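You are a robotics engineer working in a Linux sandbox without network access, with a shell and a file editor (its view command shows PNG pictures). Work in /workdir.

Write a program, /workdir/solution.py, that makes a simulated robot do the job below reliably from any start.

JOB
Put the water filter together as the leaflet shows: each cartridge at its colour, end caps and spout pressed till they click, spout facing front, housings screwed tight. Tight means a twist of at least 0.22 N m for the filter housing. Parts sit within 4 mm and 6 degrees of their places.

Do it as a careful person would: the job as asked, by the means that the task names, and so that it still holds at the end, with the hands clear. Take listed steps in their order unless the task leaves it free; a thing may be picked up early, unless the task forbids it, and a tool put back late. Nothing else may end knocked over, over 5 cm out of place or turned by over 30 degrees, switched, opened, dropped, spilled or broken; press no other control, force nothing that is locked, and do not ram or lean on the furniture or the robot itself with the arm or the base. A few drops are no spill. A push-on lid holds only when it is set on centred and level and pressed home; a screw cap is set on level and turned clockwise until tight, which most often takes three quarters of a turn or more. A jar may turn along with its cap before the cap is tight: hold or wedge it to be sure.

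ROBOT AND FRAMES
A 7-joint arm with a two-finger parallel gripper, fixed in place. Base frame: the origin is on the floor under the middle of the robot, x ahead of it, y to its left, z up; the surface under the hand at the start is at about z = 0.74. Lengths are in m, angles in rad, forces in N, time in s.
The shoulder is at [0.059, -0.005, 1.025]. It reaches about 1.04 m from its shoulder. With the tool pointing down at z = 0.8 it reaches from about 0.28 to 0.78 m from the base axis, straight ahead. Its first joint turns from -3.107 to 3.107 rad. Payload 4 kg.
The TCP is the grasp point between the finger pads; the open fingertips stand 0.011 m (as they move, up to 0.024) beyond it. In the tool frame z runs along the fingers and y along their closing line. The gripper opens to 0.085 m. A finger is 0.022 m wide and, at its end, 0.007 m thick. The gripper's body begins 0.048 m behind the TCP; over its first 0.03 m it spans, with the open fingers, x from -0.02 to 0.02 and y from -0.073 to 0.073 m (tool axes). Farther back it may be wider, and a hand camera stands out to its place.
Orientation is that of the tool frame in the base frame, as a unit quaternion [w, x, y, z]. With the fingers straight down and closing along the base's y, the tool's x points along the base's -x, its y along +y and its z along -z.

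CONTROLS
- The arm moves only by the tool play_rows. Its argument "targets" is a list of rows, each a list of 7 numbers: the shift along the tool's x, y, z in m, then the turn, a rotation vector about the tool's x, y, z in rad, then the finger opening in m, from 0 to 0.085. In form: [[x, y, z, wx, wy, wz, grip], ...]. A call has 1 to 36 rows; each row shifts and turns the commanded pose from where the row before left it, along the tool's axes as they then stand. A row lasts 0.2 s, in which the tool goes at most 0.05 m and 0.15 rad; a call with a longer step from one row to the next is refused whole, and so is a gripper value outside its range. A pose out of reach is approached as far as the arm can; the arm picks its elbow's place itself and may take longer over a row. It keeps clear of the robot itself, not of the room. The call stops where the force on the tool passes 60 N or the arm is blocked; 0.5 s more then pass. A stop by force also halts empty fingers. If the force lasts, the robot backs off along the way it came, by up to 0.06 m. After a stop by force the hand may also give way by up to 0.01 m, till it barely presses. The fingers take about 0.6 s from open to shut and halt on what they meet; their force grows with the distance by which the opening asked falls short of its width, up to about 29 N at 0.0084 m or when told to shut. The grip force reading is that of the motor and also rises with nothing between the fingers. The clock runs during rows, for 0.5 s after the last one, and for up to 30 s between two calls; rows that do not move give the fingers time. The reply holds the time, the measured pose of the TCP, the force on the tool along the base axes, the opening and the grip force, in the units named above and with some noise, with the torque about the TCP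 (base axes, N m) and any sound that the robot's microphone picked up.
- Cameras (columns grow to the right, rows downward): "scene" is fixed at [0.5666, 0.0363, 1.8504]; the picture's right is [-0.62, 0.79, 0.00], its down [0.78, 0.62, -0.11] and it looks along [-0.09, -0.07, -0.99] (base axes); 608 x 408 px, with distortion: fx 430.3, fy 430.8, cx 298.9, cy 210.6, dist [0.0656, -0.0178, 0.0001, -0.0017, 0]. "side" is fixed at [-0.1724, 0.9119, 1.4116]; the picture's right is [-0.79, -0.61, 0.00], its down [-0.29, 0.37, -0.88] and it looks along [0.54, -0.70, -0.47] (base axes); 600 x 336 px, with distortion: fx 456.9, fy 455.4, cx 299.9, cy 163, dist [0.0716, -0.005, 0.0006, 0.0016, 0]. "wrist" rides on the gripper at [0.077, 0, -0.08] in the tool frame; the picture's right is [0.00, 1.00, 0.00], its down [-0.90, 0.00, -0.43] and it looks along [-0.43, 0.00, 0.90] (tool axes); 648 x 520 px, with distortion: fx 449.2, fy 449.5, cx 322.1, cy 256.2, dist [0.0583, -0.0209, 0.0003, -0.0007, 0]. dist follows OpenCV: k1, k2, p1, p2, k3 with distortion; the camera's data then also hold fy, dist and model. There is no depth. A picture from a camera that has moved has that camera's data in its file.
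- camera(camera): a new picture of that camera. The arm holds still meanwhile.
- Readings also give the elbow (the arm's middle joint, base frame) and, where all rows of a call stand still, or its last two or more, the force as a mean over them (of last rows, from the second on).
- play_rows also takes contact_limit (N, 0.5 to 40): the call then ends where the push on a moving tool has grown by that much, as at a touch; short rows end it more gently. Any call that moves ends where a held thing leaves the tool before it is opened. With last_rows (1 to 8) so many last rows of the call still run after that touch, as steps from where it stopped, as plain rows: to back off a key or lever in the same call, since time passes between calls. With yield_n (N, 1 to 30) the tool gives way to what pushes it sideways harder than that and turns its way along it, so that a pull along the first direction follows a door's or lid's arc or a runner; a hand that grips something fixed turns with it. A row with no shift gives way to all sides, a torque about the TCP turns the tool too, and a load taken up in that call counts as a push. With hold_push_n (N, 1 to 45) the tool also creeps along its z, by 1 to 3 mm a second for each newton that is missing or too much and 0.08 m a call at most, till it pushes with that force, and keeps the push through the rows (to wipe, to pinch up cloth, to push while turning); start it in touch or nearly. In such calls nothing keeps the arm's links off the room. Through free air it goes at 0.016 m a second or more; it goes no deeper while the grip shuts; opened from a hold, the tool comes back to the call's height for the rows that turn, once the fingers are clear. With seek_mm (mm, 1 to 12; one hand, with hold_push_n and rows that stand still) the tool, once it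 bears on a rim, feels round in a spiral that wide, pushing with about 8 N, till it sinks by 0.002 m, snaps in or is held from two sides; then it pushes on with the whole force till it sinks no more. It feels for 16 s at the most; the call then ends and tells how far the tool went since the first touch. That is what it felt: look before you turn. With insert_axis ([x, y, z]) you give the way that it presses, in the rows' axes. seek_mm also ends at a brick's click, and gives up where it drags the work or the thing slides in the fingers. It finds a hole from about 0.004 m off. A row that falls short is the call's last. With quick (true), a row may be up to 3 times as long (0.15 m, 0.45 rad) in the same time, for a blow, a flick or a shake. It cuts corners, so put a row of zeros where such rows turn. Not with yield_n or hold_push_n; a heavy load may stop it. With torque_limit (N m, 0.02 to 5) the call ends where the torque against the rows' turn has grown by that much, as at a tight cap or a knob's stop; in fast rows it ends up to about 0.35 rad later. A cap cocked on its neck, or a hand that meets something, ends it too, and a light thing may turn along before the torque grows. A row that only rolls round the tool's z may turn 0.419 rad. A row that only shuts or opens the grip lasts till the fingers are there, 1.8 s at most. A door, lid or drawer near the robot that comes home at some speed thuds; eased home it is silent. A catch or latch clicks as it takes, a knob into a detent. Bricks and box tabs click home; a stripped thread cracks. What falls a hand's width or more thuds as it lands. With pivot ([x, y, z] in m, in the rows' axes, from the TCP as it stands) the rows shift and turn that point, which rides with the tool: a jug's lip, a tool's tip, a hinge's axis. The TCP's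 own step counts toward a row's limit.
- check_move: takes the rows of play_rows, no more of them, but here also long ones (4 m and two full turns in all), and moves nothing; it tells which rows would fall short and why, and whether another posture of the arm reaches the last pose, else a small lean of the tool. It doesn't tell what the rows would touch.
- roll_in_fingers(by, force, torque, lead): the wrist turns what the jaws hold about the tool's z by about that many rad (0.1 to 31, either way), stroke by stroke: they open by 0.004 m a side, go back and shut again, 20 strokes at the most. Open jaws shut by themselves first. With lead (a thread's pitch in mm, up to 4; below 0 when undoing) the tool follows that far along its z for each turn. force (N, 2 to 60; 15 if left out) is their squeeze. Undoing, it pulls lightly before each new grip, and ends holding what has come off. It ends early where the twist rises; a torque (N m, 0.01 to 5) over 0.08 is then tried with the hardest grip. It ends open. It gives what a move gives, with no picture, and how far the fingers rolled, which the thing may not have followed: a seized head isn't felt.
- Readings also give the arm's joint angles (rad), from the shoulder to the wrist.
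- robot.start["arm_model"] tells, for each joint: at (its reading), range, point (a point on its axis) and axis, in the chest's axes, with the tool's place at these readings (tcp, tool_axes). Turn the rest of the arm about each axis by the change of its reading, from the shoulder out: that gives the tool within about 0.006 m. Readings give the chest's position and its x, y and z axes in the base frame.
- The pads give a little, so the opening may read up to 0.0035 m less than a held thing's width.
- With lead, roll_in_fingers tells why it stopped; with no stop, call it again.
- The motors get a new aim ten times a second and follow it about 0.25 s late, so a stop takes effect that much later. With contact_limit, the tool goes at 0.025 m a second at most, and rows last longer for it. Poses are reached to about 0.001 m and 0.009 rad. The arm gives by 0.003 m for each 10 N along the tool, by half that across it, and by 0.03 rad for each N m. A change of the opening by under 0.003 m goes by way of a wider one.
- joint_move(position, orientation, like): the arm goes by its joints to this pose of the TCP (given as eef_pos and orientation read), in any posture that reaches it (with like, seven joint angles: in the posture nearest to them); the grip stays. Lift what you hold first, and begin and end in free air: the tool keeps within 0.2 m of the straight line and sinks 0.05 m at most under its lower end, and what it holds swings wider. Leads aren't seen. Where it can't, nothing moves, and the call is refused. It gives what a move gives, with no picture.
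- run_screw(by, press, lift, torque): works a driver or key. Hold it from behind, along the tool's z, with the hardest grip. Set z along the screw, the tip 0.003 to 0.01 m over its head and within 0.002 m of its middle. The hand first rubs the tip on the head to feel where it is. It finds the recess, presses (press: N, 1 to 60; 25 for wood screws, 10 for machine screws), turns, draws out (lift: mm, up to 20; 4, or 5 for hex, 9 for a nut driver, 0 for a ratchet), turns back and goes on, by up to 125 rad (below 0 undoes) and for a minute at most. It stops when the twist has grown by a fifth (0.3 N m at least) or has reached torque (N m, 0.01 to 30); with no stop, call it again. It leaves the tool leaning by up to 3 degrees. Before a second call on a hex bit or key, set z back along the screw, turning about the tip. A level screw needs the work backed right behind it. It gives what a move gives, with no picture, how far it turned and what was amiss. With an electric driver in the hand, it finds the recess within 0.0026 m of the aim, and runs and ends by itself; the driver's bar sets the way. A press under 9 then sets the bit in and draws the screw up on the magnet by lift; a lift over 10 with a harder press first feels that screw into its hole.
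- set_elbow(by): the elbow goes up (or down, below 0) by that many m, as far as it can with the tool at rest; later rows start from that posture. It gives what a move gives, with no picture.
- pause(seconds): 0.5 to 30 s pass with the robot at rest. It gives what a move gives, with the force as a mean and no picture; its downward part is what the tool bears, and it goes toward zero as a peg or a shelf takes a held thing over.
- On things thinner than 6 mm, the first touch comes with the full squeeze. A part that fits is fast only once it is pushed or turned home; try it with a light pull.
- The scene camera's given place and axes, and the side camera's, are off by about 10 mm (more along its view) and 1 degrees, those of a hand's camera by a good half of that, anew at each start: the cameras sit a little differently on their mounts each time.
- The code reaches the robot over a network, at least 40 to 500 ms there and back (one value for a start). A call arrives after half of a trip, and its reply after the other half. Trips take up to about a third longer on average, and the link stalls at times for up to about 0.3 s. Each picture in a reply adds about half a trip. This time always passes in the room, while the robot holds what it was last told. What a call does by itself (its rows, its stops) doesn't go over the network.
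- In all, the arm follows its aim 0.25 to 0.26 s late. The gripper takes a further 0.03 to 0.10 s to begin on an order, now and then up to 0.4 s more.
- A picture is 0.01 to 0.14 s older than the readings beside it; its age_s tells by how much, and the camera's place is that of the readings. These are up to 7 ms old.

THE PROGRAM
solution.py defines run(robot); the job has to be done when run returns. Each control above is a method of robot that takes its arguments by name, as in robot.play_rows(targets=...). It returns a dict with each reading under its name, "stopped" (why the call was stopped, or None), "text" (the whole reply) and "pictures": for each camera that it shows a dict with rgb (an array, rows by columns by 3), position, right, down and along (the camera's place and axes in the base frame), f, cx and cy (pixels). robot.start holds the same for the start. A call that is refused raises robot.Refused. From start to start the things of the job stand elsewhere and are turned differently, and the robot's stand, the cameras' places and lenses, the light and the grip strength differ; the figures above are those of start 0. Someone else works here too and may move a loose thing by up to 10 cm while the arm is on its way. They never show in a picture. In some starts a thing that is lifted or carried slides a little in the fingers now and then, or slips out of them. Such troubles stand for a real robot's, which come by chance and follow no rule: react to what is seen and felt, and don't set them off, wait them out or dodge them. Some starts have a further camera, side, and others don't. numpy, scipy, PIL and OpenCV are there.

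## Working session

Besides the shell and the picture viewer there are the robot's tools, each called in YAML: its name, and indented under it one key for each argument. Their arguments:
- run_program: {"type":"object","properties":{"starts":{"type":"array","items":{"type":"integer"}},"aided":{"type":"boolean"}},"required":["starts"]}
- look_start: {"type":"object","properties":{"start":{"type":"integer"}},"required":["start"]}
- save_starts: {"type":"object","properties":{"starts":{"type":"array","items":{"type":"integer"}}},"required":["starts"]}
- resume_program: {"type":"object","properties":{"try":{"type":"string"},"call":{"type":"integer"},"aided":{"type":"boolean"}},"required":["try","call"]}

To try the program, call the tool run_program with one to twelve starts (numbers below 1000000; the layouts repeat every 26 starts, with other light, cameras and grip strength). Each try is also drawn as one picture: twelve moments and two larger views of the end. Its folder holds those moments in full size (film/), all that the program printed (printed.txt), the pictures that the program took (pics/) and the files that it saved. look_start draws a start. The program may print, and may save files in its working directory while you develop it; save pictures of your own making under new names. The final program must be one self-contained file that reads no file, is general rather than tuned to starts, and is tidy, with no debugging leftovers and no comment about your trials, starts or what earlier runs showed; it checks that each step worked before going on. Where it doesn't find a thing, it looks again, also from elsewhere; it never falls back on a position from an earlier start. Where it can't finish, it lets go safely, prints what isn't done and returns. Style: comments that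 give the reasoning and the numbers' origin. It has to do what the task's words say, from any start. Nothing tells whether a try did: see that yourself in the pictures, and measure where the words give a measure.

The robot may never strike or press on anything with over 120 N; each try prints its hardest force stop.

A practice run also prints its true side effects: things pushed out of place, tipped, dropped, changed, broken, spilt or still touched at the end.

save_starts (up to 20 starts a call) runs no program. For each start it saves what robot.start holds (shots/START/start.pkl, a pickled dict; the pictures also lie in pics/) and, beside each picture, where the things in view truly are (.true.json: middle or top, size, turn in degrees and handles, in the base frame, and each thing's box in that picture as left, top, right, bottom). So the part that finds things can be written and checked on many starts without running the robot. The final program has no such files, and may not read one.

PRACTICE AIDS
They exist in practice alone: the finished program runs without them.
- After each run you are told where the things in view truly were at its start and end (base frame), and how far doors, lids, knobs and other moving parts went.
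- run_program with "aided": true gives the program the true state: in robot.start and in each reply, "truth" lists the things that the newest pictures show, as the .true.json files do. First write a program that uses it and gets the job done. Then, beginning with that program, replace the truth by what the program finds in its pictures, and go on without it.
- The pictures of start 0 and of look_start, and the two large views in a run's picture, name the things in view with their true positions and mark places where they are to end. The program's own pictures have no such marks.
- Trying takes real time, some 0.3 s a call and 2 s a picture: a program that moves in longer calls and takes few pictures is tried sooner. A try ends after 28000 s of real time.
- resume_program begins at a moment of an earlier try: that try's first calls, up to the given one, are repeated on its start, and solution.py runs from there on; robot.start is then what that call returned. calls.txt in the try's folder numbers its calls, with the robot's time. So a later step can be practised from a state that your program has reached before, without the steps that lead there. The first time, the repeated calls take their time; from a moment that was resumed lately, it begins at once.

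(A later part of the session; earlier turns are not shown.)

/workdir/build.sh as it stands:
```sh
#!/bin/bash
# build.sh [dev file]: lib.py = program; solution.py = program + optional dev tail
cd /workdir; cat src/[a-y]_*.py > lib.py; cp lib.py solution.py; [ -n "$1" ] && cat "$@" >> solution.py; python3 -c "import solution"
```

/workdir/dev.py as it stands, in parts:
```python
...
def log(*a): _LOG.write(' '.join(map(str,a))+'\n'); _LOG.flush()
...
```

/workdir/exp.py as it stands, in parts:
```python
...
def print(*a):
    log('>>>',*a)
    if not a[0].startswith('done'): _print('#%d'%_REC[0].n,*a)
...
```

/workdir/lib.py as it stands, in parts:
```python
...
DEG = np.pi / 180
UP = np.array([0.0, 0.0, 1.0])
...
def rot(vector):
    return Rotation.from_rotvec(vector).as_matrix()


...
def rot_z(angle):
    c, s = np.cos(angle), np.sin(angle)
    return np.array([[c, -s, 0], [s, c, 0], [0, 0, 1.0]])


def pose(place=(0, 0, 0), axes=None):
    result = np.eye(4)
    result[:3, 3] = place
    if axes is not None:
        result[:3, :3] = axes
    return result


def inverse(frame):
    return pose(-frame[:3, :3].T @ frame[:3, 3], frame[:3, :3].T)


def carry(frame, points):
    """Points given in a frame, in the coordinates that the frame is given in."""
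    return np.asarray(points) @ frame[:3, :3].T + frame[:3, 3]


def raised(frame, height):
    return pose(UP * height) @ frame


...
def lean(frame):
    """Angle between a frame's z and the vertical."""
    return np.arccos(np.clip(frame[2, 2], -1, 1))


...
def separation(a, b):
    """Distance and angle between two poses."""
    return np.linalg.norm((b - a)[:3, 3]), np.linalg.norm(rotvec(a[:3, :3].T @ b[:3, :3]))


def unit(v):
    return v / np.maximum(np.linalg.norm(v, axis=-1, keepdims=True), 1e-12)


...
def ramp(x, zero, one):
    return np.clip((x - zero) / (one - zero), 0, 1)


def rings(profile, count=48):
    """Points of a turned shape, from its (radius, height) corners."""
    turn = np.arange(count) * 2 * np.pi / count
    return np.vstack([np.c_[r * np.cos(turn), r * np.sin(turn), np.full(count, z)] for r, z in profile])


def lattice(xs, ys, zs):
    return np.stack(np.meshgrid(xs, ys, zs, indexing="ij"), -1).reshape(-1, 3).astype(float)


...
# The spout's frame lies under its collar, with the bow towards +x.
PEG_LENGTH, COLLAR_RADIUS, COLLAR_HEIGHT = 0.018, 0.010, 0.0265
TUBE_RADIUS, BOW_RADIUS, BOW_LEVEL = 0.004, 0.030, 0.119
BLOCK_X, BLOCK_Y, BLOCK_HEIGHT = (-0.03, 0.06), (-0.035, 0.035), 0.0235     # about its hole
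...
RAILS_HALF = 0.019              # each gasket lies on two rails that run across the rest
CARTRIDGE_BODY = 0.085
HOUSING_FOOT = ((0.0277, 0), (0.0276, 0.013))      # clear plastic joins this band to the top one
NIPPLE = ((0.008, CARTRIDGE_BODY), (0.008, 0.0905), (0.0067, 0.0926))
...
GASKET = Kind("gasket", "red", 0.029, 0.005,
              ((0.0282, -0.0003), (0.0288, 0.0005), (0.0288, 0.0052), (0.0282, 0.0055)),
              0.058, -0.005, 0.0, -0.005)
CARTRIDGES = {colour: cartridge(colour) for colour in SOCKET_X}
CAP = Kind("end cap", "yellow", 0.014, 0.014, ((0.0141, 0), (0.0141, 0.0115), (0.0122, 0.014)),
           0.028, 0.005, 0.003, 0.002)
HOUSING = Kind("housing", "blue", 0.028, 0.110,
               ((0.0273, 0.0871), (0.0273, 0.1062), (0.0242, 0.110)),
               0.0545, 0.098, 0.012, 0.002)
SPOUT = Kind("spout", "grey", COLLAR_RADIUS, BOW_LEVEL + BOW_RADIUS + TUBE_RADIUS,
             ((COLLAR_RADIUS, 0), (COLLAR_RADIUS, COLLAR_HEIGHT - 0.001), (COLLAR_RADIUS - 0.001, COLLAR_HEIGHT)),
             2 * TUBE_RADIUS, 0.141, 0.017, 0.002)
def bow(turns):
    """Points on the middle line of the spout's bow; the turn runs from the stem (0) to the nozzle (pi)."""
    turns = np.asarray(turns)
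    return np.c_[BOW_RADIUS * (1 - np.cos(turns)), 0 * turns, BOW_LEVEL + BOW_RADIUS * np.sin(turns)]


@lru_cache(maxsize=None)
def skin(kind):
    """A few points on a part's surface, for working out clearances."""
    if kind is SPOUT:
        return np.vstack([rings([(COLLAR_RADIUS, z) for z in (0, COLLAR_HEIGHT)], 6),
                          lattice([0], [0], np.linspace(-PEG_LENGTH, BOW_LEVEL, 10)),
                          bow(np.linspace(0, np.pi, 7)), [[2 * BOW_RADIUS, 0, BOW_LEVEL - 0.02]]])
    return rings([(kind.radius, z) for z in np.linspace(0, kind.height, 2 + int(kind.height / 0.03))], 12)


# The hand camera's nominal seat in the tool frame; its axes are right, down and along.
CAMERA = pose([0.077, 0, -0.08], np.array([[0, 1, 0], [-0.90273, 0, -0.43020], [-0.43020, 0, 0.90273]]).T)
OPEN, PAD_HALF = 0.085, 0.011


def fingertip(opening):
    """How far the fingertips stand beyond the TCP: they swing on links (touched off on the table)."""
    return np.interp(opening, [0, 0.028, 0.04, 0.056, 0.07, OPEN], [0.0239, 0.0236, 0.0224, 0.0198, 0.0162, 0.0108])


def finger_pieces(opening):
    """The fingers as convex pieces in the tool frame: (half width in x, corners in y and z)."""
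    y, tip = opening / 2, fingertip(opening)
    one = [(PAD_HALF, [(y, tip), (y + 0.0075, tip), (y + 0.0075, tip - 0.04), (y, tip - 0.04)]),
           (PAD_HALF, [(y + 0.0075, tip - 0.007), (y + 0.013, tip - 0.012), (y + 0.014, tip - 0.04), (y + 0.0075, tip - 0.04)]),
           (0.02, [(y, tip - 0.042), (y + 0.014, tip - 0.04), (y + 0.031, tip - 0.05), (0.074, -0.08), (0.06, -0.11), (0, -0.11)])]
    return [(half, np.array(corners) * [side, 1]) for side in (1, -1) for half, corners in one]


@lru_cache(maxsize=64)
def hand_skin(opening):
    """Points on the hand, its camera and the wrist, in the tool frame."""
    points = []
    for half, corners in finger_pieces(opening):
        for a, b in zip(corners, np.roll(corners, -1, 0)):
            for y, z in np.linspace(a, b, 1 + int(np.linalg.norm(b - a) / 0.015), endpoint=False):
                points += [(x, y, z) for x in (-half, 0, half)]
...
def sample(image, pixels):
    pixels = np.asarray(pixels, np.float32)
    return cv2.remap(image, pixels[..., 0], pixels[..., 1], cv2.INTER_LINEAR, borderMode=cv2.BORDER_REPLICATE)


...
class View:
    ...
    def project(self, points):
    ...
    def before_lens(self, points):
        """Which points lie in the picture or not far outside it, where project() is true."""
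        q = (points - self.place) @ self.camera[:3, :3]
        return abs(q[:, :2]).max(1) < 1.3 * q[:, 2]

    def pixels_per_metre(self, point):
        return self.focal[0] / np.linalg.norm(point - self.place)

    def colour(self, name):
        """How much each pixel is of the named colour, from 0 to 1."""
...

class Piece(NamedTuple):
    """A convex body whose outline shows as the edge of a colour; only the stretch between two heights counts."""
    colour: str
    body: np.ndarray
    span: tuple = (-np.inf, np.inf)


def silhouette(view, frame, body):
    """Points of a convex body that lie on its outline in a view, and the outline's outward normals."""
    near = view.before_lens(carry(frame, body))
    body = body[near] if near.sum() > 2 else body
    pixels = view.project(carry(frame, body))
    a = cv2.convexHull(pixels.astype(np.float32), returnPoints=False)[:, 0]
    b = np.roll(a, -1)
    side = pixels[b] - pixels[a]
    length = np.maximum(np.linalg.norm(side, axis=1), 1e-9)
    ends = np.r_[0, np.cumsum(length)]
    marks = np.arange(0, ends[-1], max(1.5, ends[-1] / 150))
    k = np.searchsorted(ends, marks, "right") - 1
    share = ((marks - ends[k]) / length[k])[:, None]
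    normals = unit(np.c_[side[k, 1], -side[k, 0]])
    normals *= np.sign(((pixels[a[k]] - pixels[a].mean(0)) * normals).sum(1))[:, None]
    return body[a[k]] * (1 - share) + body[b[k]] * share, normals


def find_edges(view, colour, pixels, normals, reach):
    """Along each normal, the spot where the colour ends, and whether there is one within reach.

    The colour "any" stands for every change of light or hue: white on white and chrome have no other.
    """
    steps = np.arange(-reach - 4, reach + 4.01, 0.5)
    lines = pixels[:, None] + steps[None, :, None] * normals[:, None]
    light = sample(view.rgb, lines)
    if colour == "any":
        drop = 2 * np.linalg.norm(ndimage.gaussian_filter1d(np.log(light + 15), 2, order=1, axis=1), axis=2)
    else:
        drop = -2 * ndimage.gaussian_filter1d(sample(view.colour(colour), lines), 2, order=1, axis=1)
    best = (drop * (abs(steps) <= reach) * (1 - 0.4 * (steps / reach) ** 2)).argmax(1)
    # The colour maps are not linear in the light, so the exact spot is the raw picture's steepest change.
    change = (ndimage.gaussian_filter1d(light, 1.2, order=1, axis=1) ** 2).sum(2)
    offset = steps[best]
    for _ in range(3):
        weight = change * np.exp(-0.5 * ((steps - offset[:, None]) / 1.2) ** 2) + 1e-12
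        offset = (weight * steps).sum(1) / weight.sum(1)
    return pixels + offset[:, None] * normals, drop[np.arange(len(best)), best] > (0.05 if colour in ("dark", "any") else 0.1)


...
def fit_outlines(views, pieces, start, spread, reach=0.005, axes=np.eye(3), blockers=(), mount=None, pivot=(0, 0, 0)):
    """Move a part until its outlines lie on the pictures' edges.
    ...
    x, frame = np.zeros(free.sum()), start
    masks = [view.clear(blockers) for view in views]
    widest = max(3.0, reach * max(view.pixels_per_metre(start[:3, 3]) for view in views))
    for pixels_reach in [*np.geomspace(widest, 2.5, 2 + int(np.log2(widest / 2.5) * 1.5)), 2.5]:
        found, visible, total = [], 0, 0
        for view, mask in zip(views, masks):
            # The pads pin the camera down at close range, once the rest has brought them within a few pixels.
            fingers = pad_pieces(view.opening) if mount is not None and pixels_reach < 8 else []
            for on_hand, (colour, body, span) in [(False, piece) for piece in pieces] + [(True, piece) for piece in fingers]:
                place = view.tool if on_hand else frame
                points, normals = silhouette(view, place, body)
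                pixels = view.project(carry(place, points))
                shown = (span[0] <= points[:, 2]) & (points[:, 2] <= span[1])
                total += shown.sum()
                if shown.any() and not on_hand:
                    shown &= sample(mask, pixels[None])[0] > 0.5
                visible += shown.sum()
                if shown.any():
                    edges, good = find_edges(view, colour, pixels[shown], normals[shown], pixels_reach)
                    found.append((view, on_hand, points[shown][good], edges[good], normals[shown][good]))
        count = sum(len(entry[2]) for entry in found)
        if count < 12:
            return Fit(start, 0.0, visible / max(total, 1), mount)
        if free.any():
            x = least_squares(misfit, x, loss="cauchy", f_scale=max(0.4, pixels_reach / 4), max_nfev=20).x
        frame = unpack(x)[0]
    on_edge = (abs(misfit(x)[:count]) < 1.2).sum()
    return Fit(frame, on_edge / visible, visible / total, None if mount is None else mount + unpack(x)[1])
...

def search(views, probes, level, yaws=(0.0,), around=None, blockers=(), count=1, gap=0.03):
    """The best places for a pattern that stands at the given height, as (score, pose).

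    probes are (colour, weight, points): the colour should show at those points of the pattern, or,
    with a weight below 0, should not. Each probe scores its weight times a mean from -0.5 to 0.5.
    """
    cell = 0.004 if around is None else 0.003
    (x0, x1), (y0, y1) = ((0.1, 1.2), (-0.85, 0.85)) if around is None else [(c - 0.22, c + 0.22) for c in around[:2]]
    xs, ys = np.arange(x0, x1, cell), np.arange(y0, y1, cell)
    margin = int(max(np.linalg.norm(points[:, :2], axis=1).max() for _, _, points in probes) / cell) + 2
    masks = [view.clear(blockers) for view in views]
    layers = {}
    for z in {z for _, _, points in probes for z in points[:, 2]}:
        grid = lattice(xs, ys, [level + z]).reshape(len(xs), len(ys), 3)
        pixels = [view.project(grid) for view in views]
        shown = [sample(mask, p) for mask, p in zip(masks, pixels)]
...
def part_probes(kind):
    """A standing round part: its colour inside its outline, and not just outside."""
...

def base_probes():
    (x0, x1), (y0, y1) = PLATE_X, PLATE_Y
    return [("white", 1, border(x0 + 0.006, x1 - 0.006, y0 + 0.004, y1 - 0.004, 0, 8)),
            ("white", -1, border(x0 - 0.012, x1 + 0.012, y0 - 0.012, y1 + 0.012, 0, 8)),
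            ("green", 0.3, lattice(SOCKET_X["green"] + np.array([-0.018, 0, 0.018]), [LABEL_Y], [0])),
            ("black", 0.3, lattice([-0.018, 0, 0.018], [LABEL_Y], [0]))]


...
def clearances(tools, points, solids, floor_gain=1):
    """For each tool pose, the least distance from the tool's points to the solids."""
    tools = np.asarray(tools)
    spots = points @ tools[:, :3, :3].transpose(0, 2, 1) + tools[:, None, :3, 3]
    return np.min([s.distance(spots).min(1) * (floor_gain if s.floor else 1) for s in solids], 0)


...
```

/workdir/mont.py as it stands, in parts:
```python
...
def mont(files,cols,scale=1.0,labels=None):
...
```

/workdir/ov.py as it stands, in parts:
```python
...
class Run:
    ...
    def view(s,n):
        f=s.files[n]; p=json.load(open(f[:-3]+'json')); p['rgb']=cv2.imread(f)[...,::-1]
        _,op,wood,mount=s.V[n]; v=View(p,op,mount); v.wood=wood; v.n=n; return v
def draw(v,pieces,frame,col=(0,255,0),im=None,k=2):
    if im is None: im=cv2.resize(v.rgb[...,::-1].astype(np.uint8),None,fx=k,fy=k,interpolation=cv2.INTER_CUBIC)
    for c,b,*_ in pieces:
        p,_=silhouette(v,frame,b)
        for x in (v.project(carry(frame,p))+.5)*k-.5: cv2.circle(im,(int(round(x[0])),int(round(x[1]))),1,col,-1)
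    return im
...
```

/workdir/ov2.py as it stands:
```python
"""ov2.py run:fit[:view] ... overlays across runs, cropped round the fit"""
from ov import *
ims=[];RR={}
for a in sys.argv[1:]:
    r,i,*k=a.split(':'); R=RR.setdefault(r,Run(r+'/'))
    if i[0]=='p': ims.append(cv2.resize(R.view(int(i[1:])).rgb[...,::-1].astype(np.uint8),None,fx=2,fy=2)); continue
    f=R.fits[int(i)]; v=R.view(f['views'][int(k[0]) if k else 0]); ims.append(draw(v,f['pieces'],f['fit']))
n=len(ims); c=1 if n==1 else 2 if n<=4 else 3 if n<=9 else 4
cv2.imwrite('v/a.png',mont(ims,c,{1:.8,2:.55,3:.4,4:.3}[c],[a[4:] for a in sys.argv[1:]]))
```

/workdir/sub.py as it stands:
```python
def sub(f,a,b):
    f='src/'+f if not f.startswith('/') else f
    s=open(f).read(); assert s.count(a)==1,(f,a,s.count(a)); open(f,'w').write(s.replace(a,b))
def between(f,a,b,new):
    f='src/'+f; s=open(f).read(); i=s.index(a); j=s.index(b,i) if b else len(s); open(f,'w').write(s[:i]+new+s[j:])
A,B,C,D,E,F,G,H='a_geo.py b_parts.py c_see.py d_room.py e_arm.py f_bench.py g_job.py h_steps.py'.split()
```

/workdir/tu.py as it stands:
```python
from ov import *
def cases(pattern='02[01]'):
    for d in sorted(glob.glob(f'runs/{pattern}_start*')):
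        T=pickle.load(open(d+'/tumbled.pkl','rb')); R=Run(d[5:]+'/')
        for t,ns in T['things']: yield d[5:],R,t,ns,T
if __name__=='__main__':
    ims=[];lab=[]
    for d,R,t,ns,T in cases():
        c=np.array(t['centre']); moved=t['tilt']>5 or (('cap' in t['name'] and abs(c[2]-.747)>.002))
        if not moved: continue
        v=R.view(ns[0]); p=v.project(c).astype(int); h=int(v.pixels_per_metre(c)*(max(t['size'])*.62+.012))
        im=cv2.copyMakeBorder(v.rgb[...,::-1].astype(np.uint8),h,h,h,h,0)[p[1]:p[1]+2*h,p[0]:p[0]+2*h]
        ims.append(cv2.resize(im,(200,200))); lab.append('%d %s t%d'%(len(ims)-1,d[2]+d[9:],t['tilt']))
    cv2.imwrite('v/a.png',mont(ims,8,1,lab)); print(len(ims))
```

```bash
cd /workdir; ./build.sh; cat > jj.py <<'E'
import sys,re,glob
d=glob.glob('runs/'+sys.argv[1])[0]; a,b=int(sys.argv[2]),int(sys.argv[3])
for l in open(d+'/log.txt'):
    m=re.match(r'#(\d+) (\S+) (\S*) (\S*) .*? p=(\[[^]]*\]).* j=(\[[^]]*\]) ?(.*)',l)
    if m and a<=int(m[1])<=b and 'hold_still' not in l: print(m[1],m[3],m[4][:28],m[5].replace(' ',''),m[6].replace(' ',''),m[7][:70])
E
grep -n -m1 "out of reach" runs/021_start*/log.txt | cut -c1-60; grep -h "left the\|leaves\|left" runs/01[89]_*/log.txt | grep -v ">>>" | cut -c1-140
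```

```text
runs/021_start20/log.txt:33:#15 38.8 set_elbow raise_elbow<t
runs/021_start21/log.txt:33:#15 40.2 set_elbow raise_elbow<t
runs/021_start23/log.txt:33:#15 39.2 set_elbow raise_elbow<t
runs/021_start25/log.txt:45:#21 50.0 set_elbow raise_elbow<t
#131 225.4  move<travel<line_up 21 p=[640.9, 200.6, 952.0] F=[1.2, -2.0, 0.3] M=[0.25, 0.12, 0.09] w=0.1/19 j=[-0.1, 0.7, -0.5, 1.4, 0.2, 0.
#91 146.2  move<travel<line_up 5 p=[478.4, 445.1, 880.4] F=[-0.1, -0.5, -0.9] M=[0.01, 0.02, 0.03] w=0.0/23 j=[0.7, 0.9, -0.2, 1.1, 0.2, 1.2
#188 316.6  move<travel<line_up 7 p=[540.8, 266.3, 906.0] F=[-0.1, -0.8, 0.0] M=[0.0, 0.02, -0.01] w=0.1/24 j=[0.3, 0.7, -0.4, 1.3, 0.3, 1.2
#166 260.9  move<travel<line_up 19 p=[619.1, 229.4, 983.2] F=[0.1, -0.1, 1.1] M=[-0.02, 0.1, -0.01] w=0.0/15 j=[0.6, 0.6, 0.3, 1.3, -0.1, 1.
#139 260.6  move<travel<line_up 7 p=[716.3, 197.8, 951.6] F=[0.0, 0.9, -1.0] M=[0.0, 0.02, 0.0] w=0.0/24 j=[0.1, 1.0, -0.7, 0.6, -2.5, -1.5,
#280 518.8  move<travel<line_up 11 p=[678.6, 153.7, 936.3] F=[0.8, -2.7, -0.2] M=[0.29, 0.13, -0.04] w=0.2/30 j=[-0.0, 1.0, -0.8, 0.8, -2.5,
#314 584.3  move<travel<line_up 8 p=[681.3, 380.5, 936.9] F=[-0.2, -0.1, 0.1] M=[0.02, -0.01, 0.03] w=0.1/28 j=[0.4, 1.1, -0.7, 0.5, -2.5, -
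#142 234.5  move<travel<line_up 20 p=[634.2, 248.7, 954.2] F=[0.8, -1.4, 1.2] M=[0.1, 0.13, 0.08] w=0.0/24 j=[0.7, 0.5, 0.3, 1.6, 0.0, 0.5, 
#364 932.7  move<travel<line_up 36 p=[604.5, -214.7, 1094.8] F=[1.2, 1.2, 0.5] M=[-0.12, 0.04, 0.03] w=0.0/21 j=[-0.6, 0.8, 0.3, 0.7, -0.8, 
```

```bash
cd /workdir; python3 - <<'E'
import re,glob,numpy as np
for d in sorted(glob.glob('runs/01[89]_start*')):
    J=[];n=0;fl=None;se=0
    for l in open(d+'/log.txt'):
        m=re.match(r'#(\d+) (\S+) (\S*) (\S*) .*? p=(\[[^]]*\]).* j=(\[[^]]*\]) ?(.*)',l)
        if m:
            j=eval(m[6]); se+=m[3]=='set_elbow'
            if 'screw' not in l and 'wind' not in l: J.append(j)
            if j[5]<0 and fl is None: fl=m[1]
    J=np.array(J); print(d[5:],'max j3 %.1f j5 %.1f j7 %.1f min j6 %.1f'%(abs(J[:,2]).max(),abs(J[:,4]).max(),abs(J[:,6]).max(),J[:,5].min()),'first flip',fl,'set_elbow',se)
E
grep -n "^#15 " runs/021_start20/log.txt | cut -c1-500
```

```text
018_start1 max j3 1.1 j5 0.4 j7 2.7 min j6 0.2 first flip None set_elbow 3
018_start10 max j3 1.0 j5 0.6 j7 2.1 min j6 0.3 first flip None set_elbow 9
018_start12 max j3 1.2 j5 0.5 j7 2.6 min j6 0.3 first flip None set_elbow 2
018_start15 max j3 1.0 j5 0.5 j7 2.2 min j6 0.2 first flip None set_elbow 9
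018_start18 max j3 0.9 j5 0.5 j7 2.5 min j6 0.4 first flip None set_elbow 2
018_start2 max j3 1.1 j5 0.4 j7 2.4 min j6 0.2 first flip None set_elbow 2
018_start3 max j3 1.0 j5 0.9 j7 2.4 min j6 0.4 first flip None set_elbow 3
018_start5 max j3 0.9 j5 1.3 j7 2.4 min j6 0.2 first flip None set_elbow 5
018_start7 max j3 0.8 j5 0.5 j7 2.3 min j6 0.4 first flip None set_elbow 3
018_start9 max j3 0.9 j5 0.4 j7 2.7 min j6 0.2 first flip None set_elbow 2
019_start10 max j3 0.7 j5 0.5 j7 2.1 min j6 0.4 first flip None set_elbow 6
019_start11 max j3 1.7 j5 3.0 j7 3.1 min j6 -1.7 first flip 15 set_elbow 36
019_start13 max j3 1.2 j5 0.4 j7 2.6 min j6 0.2 first flip None set_elbow 2
019_start14 max j3 1.2 j5 0.4 j7 2.6 min j6 0.3 first flip None set_elbow 4
019_start15 max j3 1.0 j5 0.4 j7 2.2 min j6 0.2 first flip None set_elbow 2
019_start16 max j3 1.1 j5 0.5 j7 2.5 min j6 0.2 first flip None set_elbow 2
019_start17 max j3 1.2 j5 0.5 j7 2.6 min j6 0.2 first flip None set_elbow 2
019_start19 max j3 1.0 j5 0.4 j7 2.5 min j6 0.2 first flip None set_elbow 2
019_start4 max j3 0.9 j5 0.5 j7 2.5 min j6 0.2 first flip None set_elbow 3
019_start5 max j3 0.9 j5 1.3 j7 2.4 min j6 0.3 first flip None set_elbow 3
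019_start6 max j3 1.0 j5 0.7 j7 2.2 min j6 0.2 first flip None set_elbow 2
019_start8 max j3 1.0 j5 0.6 j7 2.7 min j6 0.2 first flip None set_elbow 2
33:#15 38.8 set_elbow raise_elbow<travel<look_at [('by', 0.2)] p=[470.9, -34.2, 954.1] F=[-0.2, -0.4, -0.4] M=[0.01, -0.01, -0.01] w=85.1/0 j=[1.1, 0.1, 1.0, 2.3, 0.7, 0.2, -1.1] out of reach, approached as far as the arm can: row 1
```

```bash
cd /workdir; cp -r src src_019; python3 - <<'E'
from tu import *
k=0
for d,R,t,ns,T in cases():
    c=np.array(t['centre']); moved=t['tilt']>5 or (('cap' in t['name'] and abs(c[2]-.747)>.002))
    if k==0: print(t.keys(), T.keys()); k=1
    if moved: print(d[2]+d[9:],t['name'][:18],np.round(c*1000).astype(int).tolist(),t['tilt'],len(ns),end=' | ')
E
cat exp_look.py | head -60; python3 jj.py 019_start11 8 18
```

```text
dict_keys(['name', 'centre', 'size', 'yaw', 'tilt', 'foot_top_z']) dict_keys(['things', 'overviews', 'truth'])
020 sediment cartridge [613, -148, 758] 90 3 | 020 mineral cartridge [601, -10, 786] 90 3 | 020 filter housing [576, 58, 767] 90 3 | 020 filter housing [752, -10, 768] 90 3 | 020 filter spout [385, -98, 760] 93 3 | 021 sediment cartridge [448, 173, 772] 114 3 | 021 carbon cartridge [667, 190, 758] 90 3 | 021 mineral cartridge [599, 268, 758] 90 3 | 021 filter housing [613, -98, 768] 90 3 | 021 filter housing [696, 328, 768] 90 3 | 021 filter spout [580, 5, 763] 93 3 | 023 sediment cartridge [640, -327, 758] 90 3 | 023 mineral cartridge [504, -28, 758] 90 3 | 023 filter housing [607, -62, 768] 90 3 | 023 filter spout [605, 77, 772] 78 3 | 025 mineral cartridge [597, -235, 758] 90 3 | 025 filter housing [475, -190, 782] 107 3 | 025 filter housing [705, -227, 768] 90 3 | 025 filter spout [368, 40, 748] 92 3 | 120 housing gasket [467, 12, 765] 55 3 | 120 housing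 gasket [477, -143, 742] 180 3 | 120 housing gasket [562, -120, 765] 54 3 | 120 cartridge end cap [633, -96, 775] 0 3 | 120 cartridge end cap [631, -74, 781] 90 3 | 120 cartridge end cap [603, -55, 775] 180 3 | 121 housing gasket [480, 56, 781] 23 3 | 121 housing gasket [439, 148, 762] 134 3 | 121 cartridge end cap [488, 91, 775] 0 3 | 123 housing gasket [423, 14, 766] 57 3 | 125 housing gasket [461, -114, 780] 20 3 | 125 cartridge end cap [449, -74, 775] 180 3 | # make tumbled parts on purpose and photograph them from three sides
def run(robot):
    rec=_REC[0]=Rec(robot); job=Job(rec); arm,bench=job.arm,job.bench; out=[]
    rng=np.random.default_rng(int(abs(robot.start['truth'][0]['centre'][0])*1e4))
    try:
        job.set_out()
        for kind in (CAP,CARTRIDGES['white'],CAP,HOUSING,GASKET,CARTRIDGES['black'],CAP,HOUSING,GASKET,CARTRIDGES['green'],SPOUT):
            try:
                seats=[(0,bench.port()@pose(axes=rot_z(y))) for y in ALL_ROUND] if kind is SPOUT else any_way_round(bench.socket('black'))
                job.pick(kind,seats,.03)
                at=carry(bench.base,[rng.uniform(-.2,.2),rng.uniform(-.16,.16),0]); at[0]=np.clip(at[0],.42,.65); at[2]=.98 if kind in(HOUSING,SPOUT) else .92
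                tool=pose(at+UP*(.08 if kind is SPOUT else 0),hand_axes(bearing(at)+rng.uniform(-1,1),rng.uniform(.1,.7)))
                job.travel(within_reach(tool)); arm.set_fingers(OPEN); bench.parts.remove(job.part); job.part=None
                arm.call('pause',seconds=3); arm.move(within_reach(raised(arm.ordered,.1)))
            except Trouble as t: print('x',kind.name,t); job.stand_clear()
        views=job.overview([55,35,18,0,-18,-35,-55],.55)
        T=rec.camera(camera='scene')['truth']; seen={}
        for v in range(1): pass
        for t in T:
            if any(w in t['name'] for w in('cartridge','gasket','housing','spout')) and not any(w in t['name'] for w in('rest','block')):
                try: vs=[job.look_at(np.array(t['centre']),.3,y*DEG,ti*DEG) for y,ti in((-65,0),(0,25),(65,0))]
                except Trouble as e: print('x',e); continue
                out.append((t,[v.n for v in vs]))
        pickle.dump(dict(things=out,overviews=[v.n for v in views],truth=T),open('tumbled.pkl','wb')); save(job,'end')
    except Exception:
        import traceback; print(traceback.format_exc()[-600:])
    finally: dump()
8  move<travel<overview [528.0,326.4,1225.1] [0.6,0.3,0.1,1.0,-0.0,1.4,0.0] 
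11  move<travel<look_at [620.1,8.2,964.9] [-0.2,0.6,-0.1,1.3,-0.3,1.2,1.6] 
14  move<travel<look_at [514.1,50.1,977.3] [1.5,0.3,1.3,2.3,-0.8,-0.0,0.3] 
15 set_elbow raise_elbow<travel<look_at [514.3,49.9,977.5] [1.2,0.2,1.0,2.3,-1.5,-0.2,1.0] out of reach, approached as far as the arm can: row 1
18  move<travel<look_at [636.6,25.6,905.8] [-0.3,0.8,-0.6,1.3,-2.6,-1.1,2.8] 
```

```bash
cd /workdir
python3 - <<'E'
from sub import *
between(C,'class Piece(NamedTuple):','def find_edges','''class Piece(NamedTuple):
    """A convex body whose outline shows as the edge of a colour."""
    colour: str
    body: np.ndarray
    span: tuple = (-np.inf, np.inf)     # only the stretch between these heights counts
    facing: int = 0                     # a ring on an end face shows only from above (1) or from below (-1)
    tube: float = 0.0                   # if given, the body is the middle line of a tube of this radius


def hull_marks(flat, body, least, most):
    """Evenly spaced points of a body that lie on the outline of its flat image, and the outward normals there."""
    a = cv2.convexHull(flat.astype(np.float32), returnPoints=False)[:, 0]
    b = np.roll(a, -1)
    side = flat[b] - flat[a]
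    length = np.maximum(np.linalg.norm(side, axis=1), 1e-9)
    ends = np.r_[0, np.cumsum(length)]
    marks = np.arange(0, ends[-1], max(least, ends[-1] / most))
    k = np.searchsorted(ends, marks, "right") - 1
    share = ((marks - ends[k]) / length[k])[:, None]
    normals = unit(np.c_[side[k, 1], -side[k, 0]])
    normals *= np.sign(((flat[a[k]] - flat[a].mean(0)) * normals).sum(1))[:, None]
    return body[a[k]] * (1 - share) + body[b[k]] * share, normals


def silhouette(view, frame, piece):
    """Points of a piece that lie on its outline in a view, and the outline's outward normals."""
    body = piece.body
    sight = unit(carry(inverse(frame), view.place) - body)
    if piece.tube:
        side = piece.tube * unit(np.cross(np.gradient(body, axis=0), sight))
        points = np.vstack([body + side, body - side])
        return points, unit(view.project(carry(frame, points)) - view.project(carry(frame, np.vstack([body, body]))))
    near = view.before_lens(carry(frame, body))
    body = body[near] if near.sum() > 2 else body
    points, normals = hull_marks(view.project(carry(frame, body)), body, 1.5, 150)
    kept = (piece.span[0] <= points[:, 2]) & (points[:, 2] <= piece.span[1])
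    if piece.facing and piece.facing * sight[0, 2] < 0.2:
        kept[:] = False
    return points[kept], normals[kept]


''')
sub(C,'''            for on_hand, (colour, body, span) in [(False, piece) for piece in pieces] + [(True, piece) for piece in fingers]:
                place = view.tool if on_hand else frame
                points, normals = silhouette(view, place, body)
                pixels = view.project(carry(place, points))
                shown = (span[0] <= points[:, 2]) & (points[:, 2] <= span[1])
                total += shown.sum()
                if shown.any() and not on_hand:
                    shown &= sample(mask, pixels[None])[0] > 0.5
                visible += shown.sum()
                if shown.any():
                    edges, good = find_edges(view, colour, pixels[shown], normals[shown], pixels_reach)
''','''            for on_hand, piece in [(False, piece) for piece in pieces] + [(True, piece) for piece in fingers]:
                place = view.tool if on_hand else frame
                points, normals = silhouette(view, place, piece)
                pixels = view.project(carry(place, points))
                shown = np.ones(len(points), bool) if on_hand or not len(points) else sample(mask, pixels[None])[0] > 0.5
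                total, visible = total + len(points), visible + shown.sum()
                if shown.any():
                    edges, good = find_edges(view, piece.colour, pixels[shown], normals[shown], pixels_reach)
''')
between(C,'@lru_cache(maxsize=None)\ndef part_pieces','@lru_cache(maxsize=None)\ndef base_pieces','''@lru_cache(maxsize=None)
def part_pieces(kind, tumbled=False):
    """A part's coloured outline, and further ones that hold where gloss or a like background spoils the first.

    For a part that may lie any way round, they also tell one end from the other.
    """
    outline = Piece("any" if kind.colour in ("white", "grey") else kind.colour, rings(kind.profile))
    top = Piece("any", rings(kind.profile[-1:]), facing=1)
    if kind is GASKET:
        return [outline]
    if kind is CAP:
        return [outline, top, Piece("any", rings([(CAP_BORE, 0)]), facing=-1)]
    if kind is HOUSING and tumbled:
        return [outline, top, Piece("blue", rings(HOUSING_FOOT))]
    if kind is HOUSING:
        return [outline, top, Piece("any", rings(HOUSING_FOOT + kind.profile[-1:]), (-np.inf, HOUSING_FOOT[-1][1] + 0.001))]
    if kind is SPOUT:
        peg = Piece("any", rings([(PEG_RADIUS, -PEG_LENGTH), (PEG_RADIUS, 0)]), (-np.inf, -0.001))
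        return [outline, peg, Piece("any", spout_line(0.002), tube=TUBE_RADIUS)]
    return [outline, Piece("any", rings(NIPPLE))]


''')
sub(C,'''def search(views, probes, level, yaws=(0.0,), around=None, blockers=(), count=1, gap=0.03):''','''def search(views, probes, level, yaws=(0.0,), around=None, blockers=(), count=1, gap=0.03):''')
sub(C,'''[(c - 0.22, c + 0.22) for c in around[:2]]''','''[(c - 0.07, c + 0.07) for c in around[:2]]''')
sub(C,'''def base_probes():''','''@lru_cache(maxsize=None)
def tumbled_probes(kind, pitch, roll=0):
    """Probes for a part that is rolled about its axis and then tipped towards +x (degrees), and its pose among them.

    Its middle is over the origin and its lowest point at height 0. The heights are rounded, so that probes share their layers.
    """
    axes = rot([0, pitch * DEG, 0]) @ rot_z(roll * DEG)
    frame = pose(-axes @ middle(kind), axes)
    frame = raised(frame, -carry(frame, skin(kind))[:, 2].min())
    if kind is SPOUT:
        line = carry(frame, np.vstack([lattice([0], [0], [0.005, 0.012, 0.02]), spout_line(0.012)]))
        side = unit(np.cross(np.gradient(line, axis=0), UP)) * np.where(np.arange(len(line)) < 4, 0.016, 0.009)[:, None]
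        probes = [("grey", 1, line + UP * 0.002), ("grey", -1, np.vstack([line + side, line - side]))]
    else:
        inside = [(colour, weight, carry(frame, points)) for colour, weight, points in part_probes(kind) if weight > 0]
        body = carry(frame, rings([(kind.radius, 0), (kind.radius, kind.profile[-1][1])], 24))
        edge, normals = hull_marks(body[:, :2] * 1000, body, 0, 20)
        outside = edge + 0.007 * np.c_[normals, np.zeros(len(edge))]
        if kind is GASKET:
            outside = np.vstack([outside, carry(frame, rings([(0.012, 0.003)], 8))])
        probes = inside + [(inside[0][0], -inside[0][1], outside)]
    return [(colour, weight, np.c_[points[:, :2], np.round(points[:, 2] / 0.004) * 0.004]) for colour, weight, points in probes], frame


def search_tumbled(views, kind, levels, attitudes, around=None, blockers=(), count=1):
    """The best poses of a part that lies or leans in one of these attitudes, as (score, pose)."""
    found = []
    for attitude in attitudes:
        probes, frame = tumbled_probes(kind, *attitude)
        yaws = np.arange(0, 360, 6 if kind is SPOUT else 15) * DEG if attitude[0] else (0.0,)
        for level in levels:
            found += [(score, place @ frame) for score, place in search(views, probes, level, yaws, around, blockers, count)]
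    return sorted(found, key=lambda entry: -entry[0])


def base_probes():''')
sub(B,'''PEG_LENGTH, COLLAR_RADIUS, COLLAR_HEIGHT = 0.018, 0.010, 0.0265
TUBE_RADIUS, BOW_RADIUS, BOW_LEVEL = 0.004, 0.030, 0.119''','''PEG_RADIUS, PEG_LENGTH, COLLAR_RADIUS, COLLAR_HEIGHT = 0.006, 0.018, 0.010, 0.0265
TUBE_RADIUS, BOW_RADIUS, BOW_LEVEL, NOZZLE_LEVEL = 0.004, 0.030, 0.119, 0.102''')
sub(B,'''CARTRIDGE_BODY = 0.085
''','''CARTRIDGE_BODY, CAP_BORE = 0.085, 0.0083
''')
between(B,'@lru_cache(maxsize=None)\ndef skin','# The hand camera','''def spout_line(step):
    """The middle line of the spout's tube, from the collar to the nozzle."""
    return np.vstack([lattice([0], [0], np.arange(COLLAR_HEIGHT + 0.004, BOW_LEVEL, step)),
                      bow(np.arange(0, np.pi, step / BOW_RADIUS)),
                      lattice([2 * BOW_RADIUS], [0], np.arange(BOW_LEVEL, NOZZLE_LEVEL, -step))])


def middle(kind):
    """About where a part's centre of mass lies."""
    return np.array([0.017, 0, 0.07] if kind is SPOUT else [0, 0, kind.profile[-1][1] / 2])


@lru_cache(maxsize=None)
def skin(kind):
    """A few points on a part's surface, for working out clearances."""
    if kind is SPOUT:
        return np.vstack([rings([(COLLAR_RADIUS, z) for z in (0, COLLAR_HEIGHT)], 8), [[0, 0, -PEG_LENGTH]], spout_line(0.014)])
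    return rings([(kind.radius, z) for z in np.linspace(0, kind.height, 2 + int(kind.height / 0.03))], 12)


''')
E
sed -i 's/for c,b,\*_ in pieces:/for pc in pieces:/; s/p,_=silhouette(v,frame,b)/p,_=silhouette(v,frame,Piece(*pc))/' ov.py; grep -n "silhouette" ov2.py zoom.py; ./build.sh
cat > tf.py <<'E'
from tu import *
import time
from multiprocessing import Pool
KN={'sediment':CARTRIDGES['white'],'carbon':CARTRIDGES['black'],'mineral':CARTRIDGES['green'],'gasket':GASKET,'cap':CAP,'filter housing':HOUSING,'spout':SPOUT}
def kind_of(n): return next(k for w,k in KN.items() if w in n)
ALL=[(d,R,t,ns,T) for d,R,t,ns,T in cases() if t['tilt']>5 or ('cap' in t['name'] and abs(t['centre'][2]-.747)>.002)]
def flipped(kind,frame):
    return frame@pose(2*middle(kind),rot([np.pi,0,0]))
def examine(views,kind,around,table=.74):
    att=[(90+p,r+s) for p in(-15,0,15) for s in(90,270) for r in(-20,0,20)] if kind is SPOUT else [(p,) for p in (0,25,50,70,90)]
    found=search_tumbled(views,kind,table+np.arange(0,.05,.008),att,around)
    st=[]
    for s,f in found:
        if len(st)<5 and all(np.dot(separation(f,g),[1,.02])>.008 for _,g in st): st.append((s,f))
    res=[]
    for s,f in st:
        for g in ([f] if kind in(SPOUT,GASKET) else [f,flipped(kind,f)]):
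            fit=fit_outlines(views,part_pieces(kind,True),g,[.006]*3+[.2,.2,.2 if kind is SPOUT else 0],.006,g[:3,:3],pivot=middle(kind))
            res.append((s,fit))
    return sorted(res,key=lambda e:-e[0]*.3-e[1].quality)
def one(i):
    d,R,t,ns,T=ALL[i]; kind=kind_of(t['name']); c=np.array(t['centre']); views=[R.view(n) for n in ns]; t0=time.time()
    res=examine(views,kind,c+[.015,-.01,0]); s,f=res[0]
    bc=carry(f.pose,[.027,0,.0675] if kind is SPOUT else [0,0,kind.height/2])
    other=[r[1].quality for r in res if r[1].pose[:3,2]@f.pose[:3,2]<.5]
    print(i,kind.name[:7],'s%.2f q%.2f'%(s,f.quality),'other %.2f'%max(other+[0]),'err',np.round((bc-c)*1000).astype(int).tolist(),'tilt',t['tilt'],round(lean(f.pose)/DEG),'%.0fs'%(time.time()-t0),flush=True)
    v=views[0]; im=draw(v,part_pieces(kind,True),f.pose,(255,0,255)); p=(v.project(c)*2).astype(int); h=int(2*v.pixels_per_metre(c)*(max(t['size'])*.62+.012))
    return cv2.resize(cv2.copyMakeBorder(im,h,h,h,h,0)[p[1]:p[1]+2*h,p[0]:p[0]+2*h],(260,260),interpolation=cv2.INTER_AREA)
if __name__=='__main__':
    ids=[int(a) for a in sys.argv[1:]] or range(len(ALL))
    cv2.setNumThreads(1)
    ims=Pool(4).map(one,ids,1); cv2.imwrite('v/a.png',mont(ims,6,1,[str(i) for i in ids]))
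E
nproc; OMP_NUM_THREADS=1 python3 tf.py | sort -n
```

```text
zoom.py:7:        p,n=silhouette(v,frame,b); px=v.project(carry(frame,p)); e,g=find_edges(v,c,px,n,2.5); r=((px-e)*n).sum(1); allp.append(px)
2
0 white c s0.86 q0.87 other 0.81 err [0, -1, 0] tilt 90 90 5s
1 green c s0.97 q0.82 other 0.71 err [0, -1, 0] tilt 90 90 4s
2 housing s0.84 q0.65 other 0.44 err [0, -1, 1] tilt 90 90 7s
3 housing s0.86 q0.58 other 0.42 err [-1, -1, 0] tilt 90 90 6s
4 spout s0.43 q0.47 other 0.00 err [-2, 1, -6] tilt 93 101 12s
5 white c s0.71 q0.79 other 0.67 err [-1, 0, -1] tilt 114 113 4s
6 black c s0.89 q0.86 other 0.73 err [-1, 0, 0] tilt 90 90 4s
7 green c s0.99 q0.87 other 0.77 err [-1, 0, 0] tilt 90 90 4s
8 housing s0.92 q0.70 other 0.47 err [-1, 0, 0] tilt 90 90 5s
9 housing s0.91 q0.68 other 0.68 err [-1, 0, 0] tilt 90 90 4s
10 spout s0.51 q0.60 other 0.00 err [0, 2, -4] tilt 93 92 12s
11 white c s0.97 q0.88 other 0.77 err [-1, 0, 0] tilt 90 89 4s
12 green c s0.98 q0.86 other 0.74 err [0, 0, 0] tilt 90 90 4s
13 housing s0.82 q0.57 other 0.61 err [0, 0, 0] tilt 90 90 6s
14 spout s0.27 q0.31 other 0.00 err [8, -5, -2] tilt 78 92 11s
15 green c s0.84 q0.73 other 0.52 err [-1, 0, 0] tilt 90 90 5s
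16 housing s0.68 q0.61 other 0.43 err [0, 0, 0] tilt 107 107 5s
17 housing s0.76 q0.57 other 0.50 err [-1, 0, 1] tilt 90 90 4s
18 spout s0.66 q0.38 other 0.28 err [11, 0, 1] tilt 92 89 9s
19 gasket s0.84 q0.94 other 0.26 err [0, -1, 0] tilt 55 56 2s
20 gasket s0.93 q0.84 other 0.25 err [-1, 0, 2] tilt 180 5 1s
21 gasket s0.88 q0.91 other 0.27 err [0, 0, -1] tilt 54 55 1s
22 end cap s0.83 q0.64 other 0.47 err [0, -1, 0] tilt 0 1 3s
23 end cap s0.86 q0.62 other 0.62 err [-30, 18, -1] tilt 90 40 4s
24 end cap s0.89 q0.80 other 0.63 err [-1, -1, 0] tilt 180 179 4s
25 gasket s1.00 q0.97 other 0.00 err [-1, 0, 0] tilt 23 23 1s
26 gasket s0.94 q0.96 other 0.00 err [-1, -1, 0] tilt 134 47 2s
27 end cap s0.78 q0.50 other 0.48 err [-2, 1, 0] tilt 0 55 4s
28 gasket s0.67 q0.96 other 0.29 err [0, 0, -1] tilt 57 58 2s
29 gasket s0.96 q0.95 other 0.00 err [-1, 0, 0] tilt 20 20 1s
30 end cap s0.91 q0.82 other 0.65 err [-1, 0, -1] tilt 180 176 3s
```

View /workdir/v/a.png

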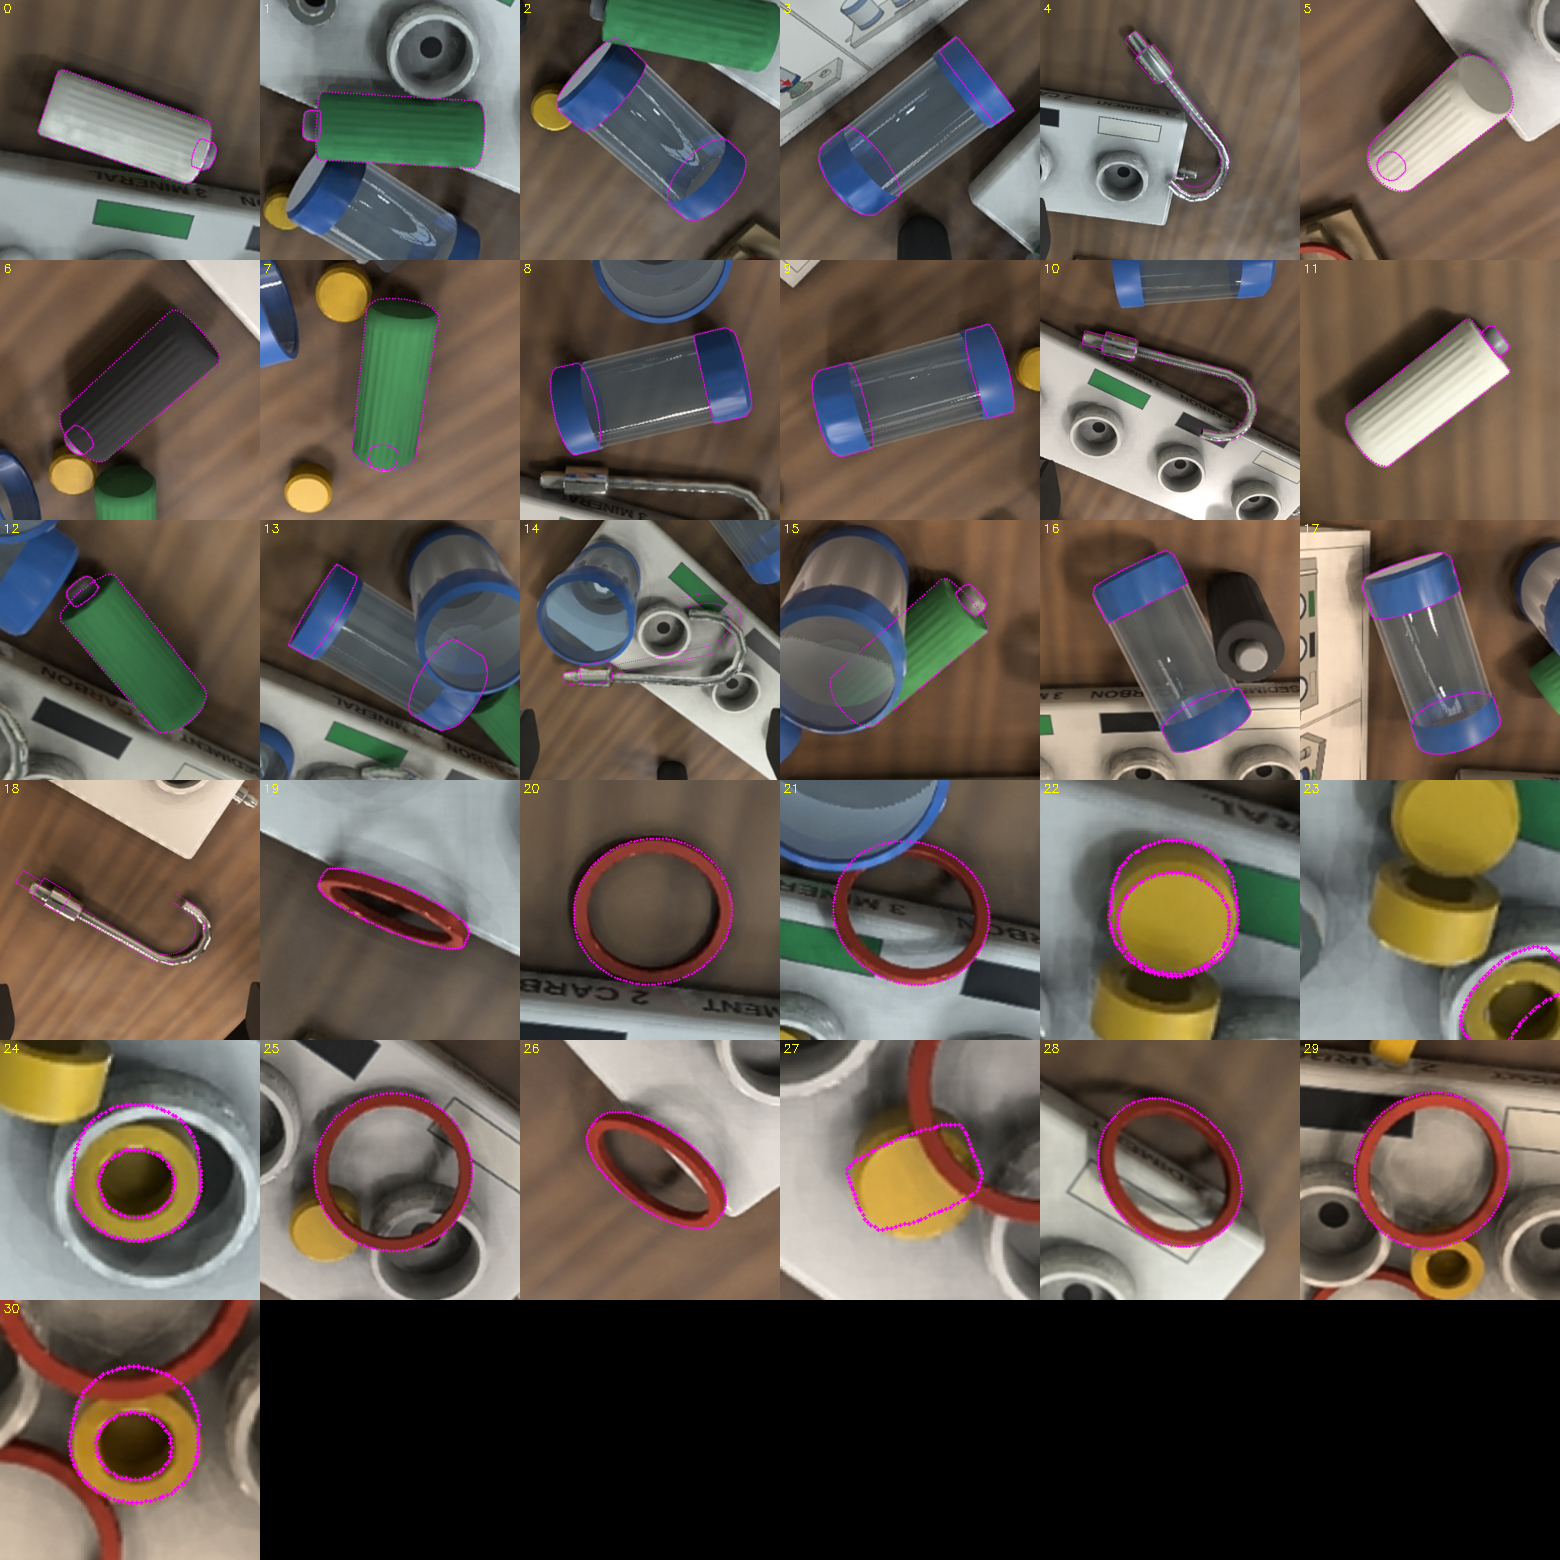

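```bash
cd /workdir; cat > tf2.py <<'E'
from tf import *
ims=[]
for i in (4,10,14,18):
    d,R,t,ns,T=ALL[i]; c=np.array(t['centre']); v=R.view(ns[1]); p=v.project(c).astype(int); h=int(v.pixels_per_metre(c)*.105)
    L=np.log(v.rgb.mean(2)+15); g=cv2.GaussianBlur(L,(0,0),.7)
    hp=abs(g-cv2.GaussianBlur(L,(0,0),2.5)); con=cv2.GaussianBlur(hp,(0,0),1.5)
    for m in (v.rgb[...,::-1]/255,v.colour('grey'),ramp(con,.03,.09)):
        m=(m*255).astype(np.uint8); m=m if m.ndim==3 else cv2.cvtColor(m,cv2.COLOR_GRAY2BGR)
        ims.append(cv2.resize(cv2.copyMakeBorder(m,h,h,h,h,0)[p[1]:p[1]+2*h,p[0]:p[0]+2*h],(330,330)))
ims=[ims[3*i+k] for k in range(3) for i in range(4)]
cv2.imwrite('v/a.png',mont(ims,4,1))
E
python3 tf2.py
```

```text
(no output)
```

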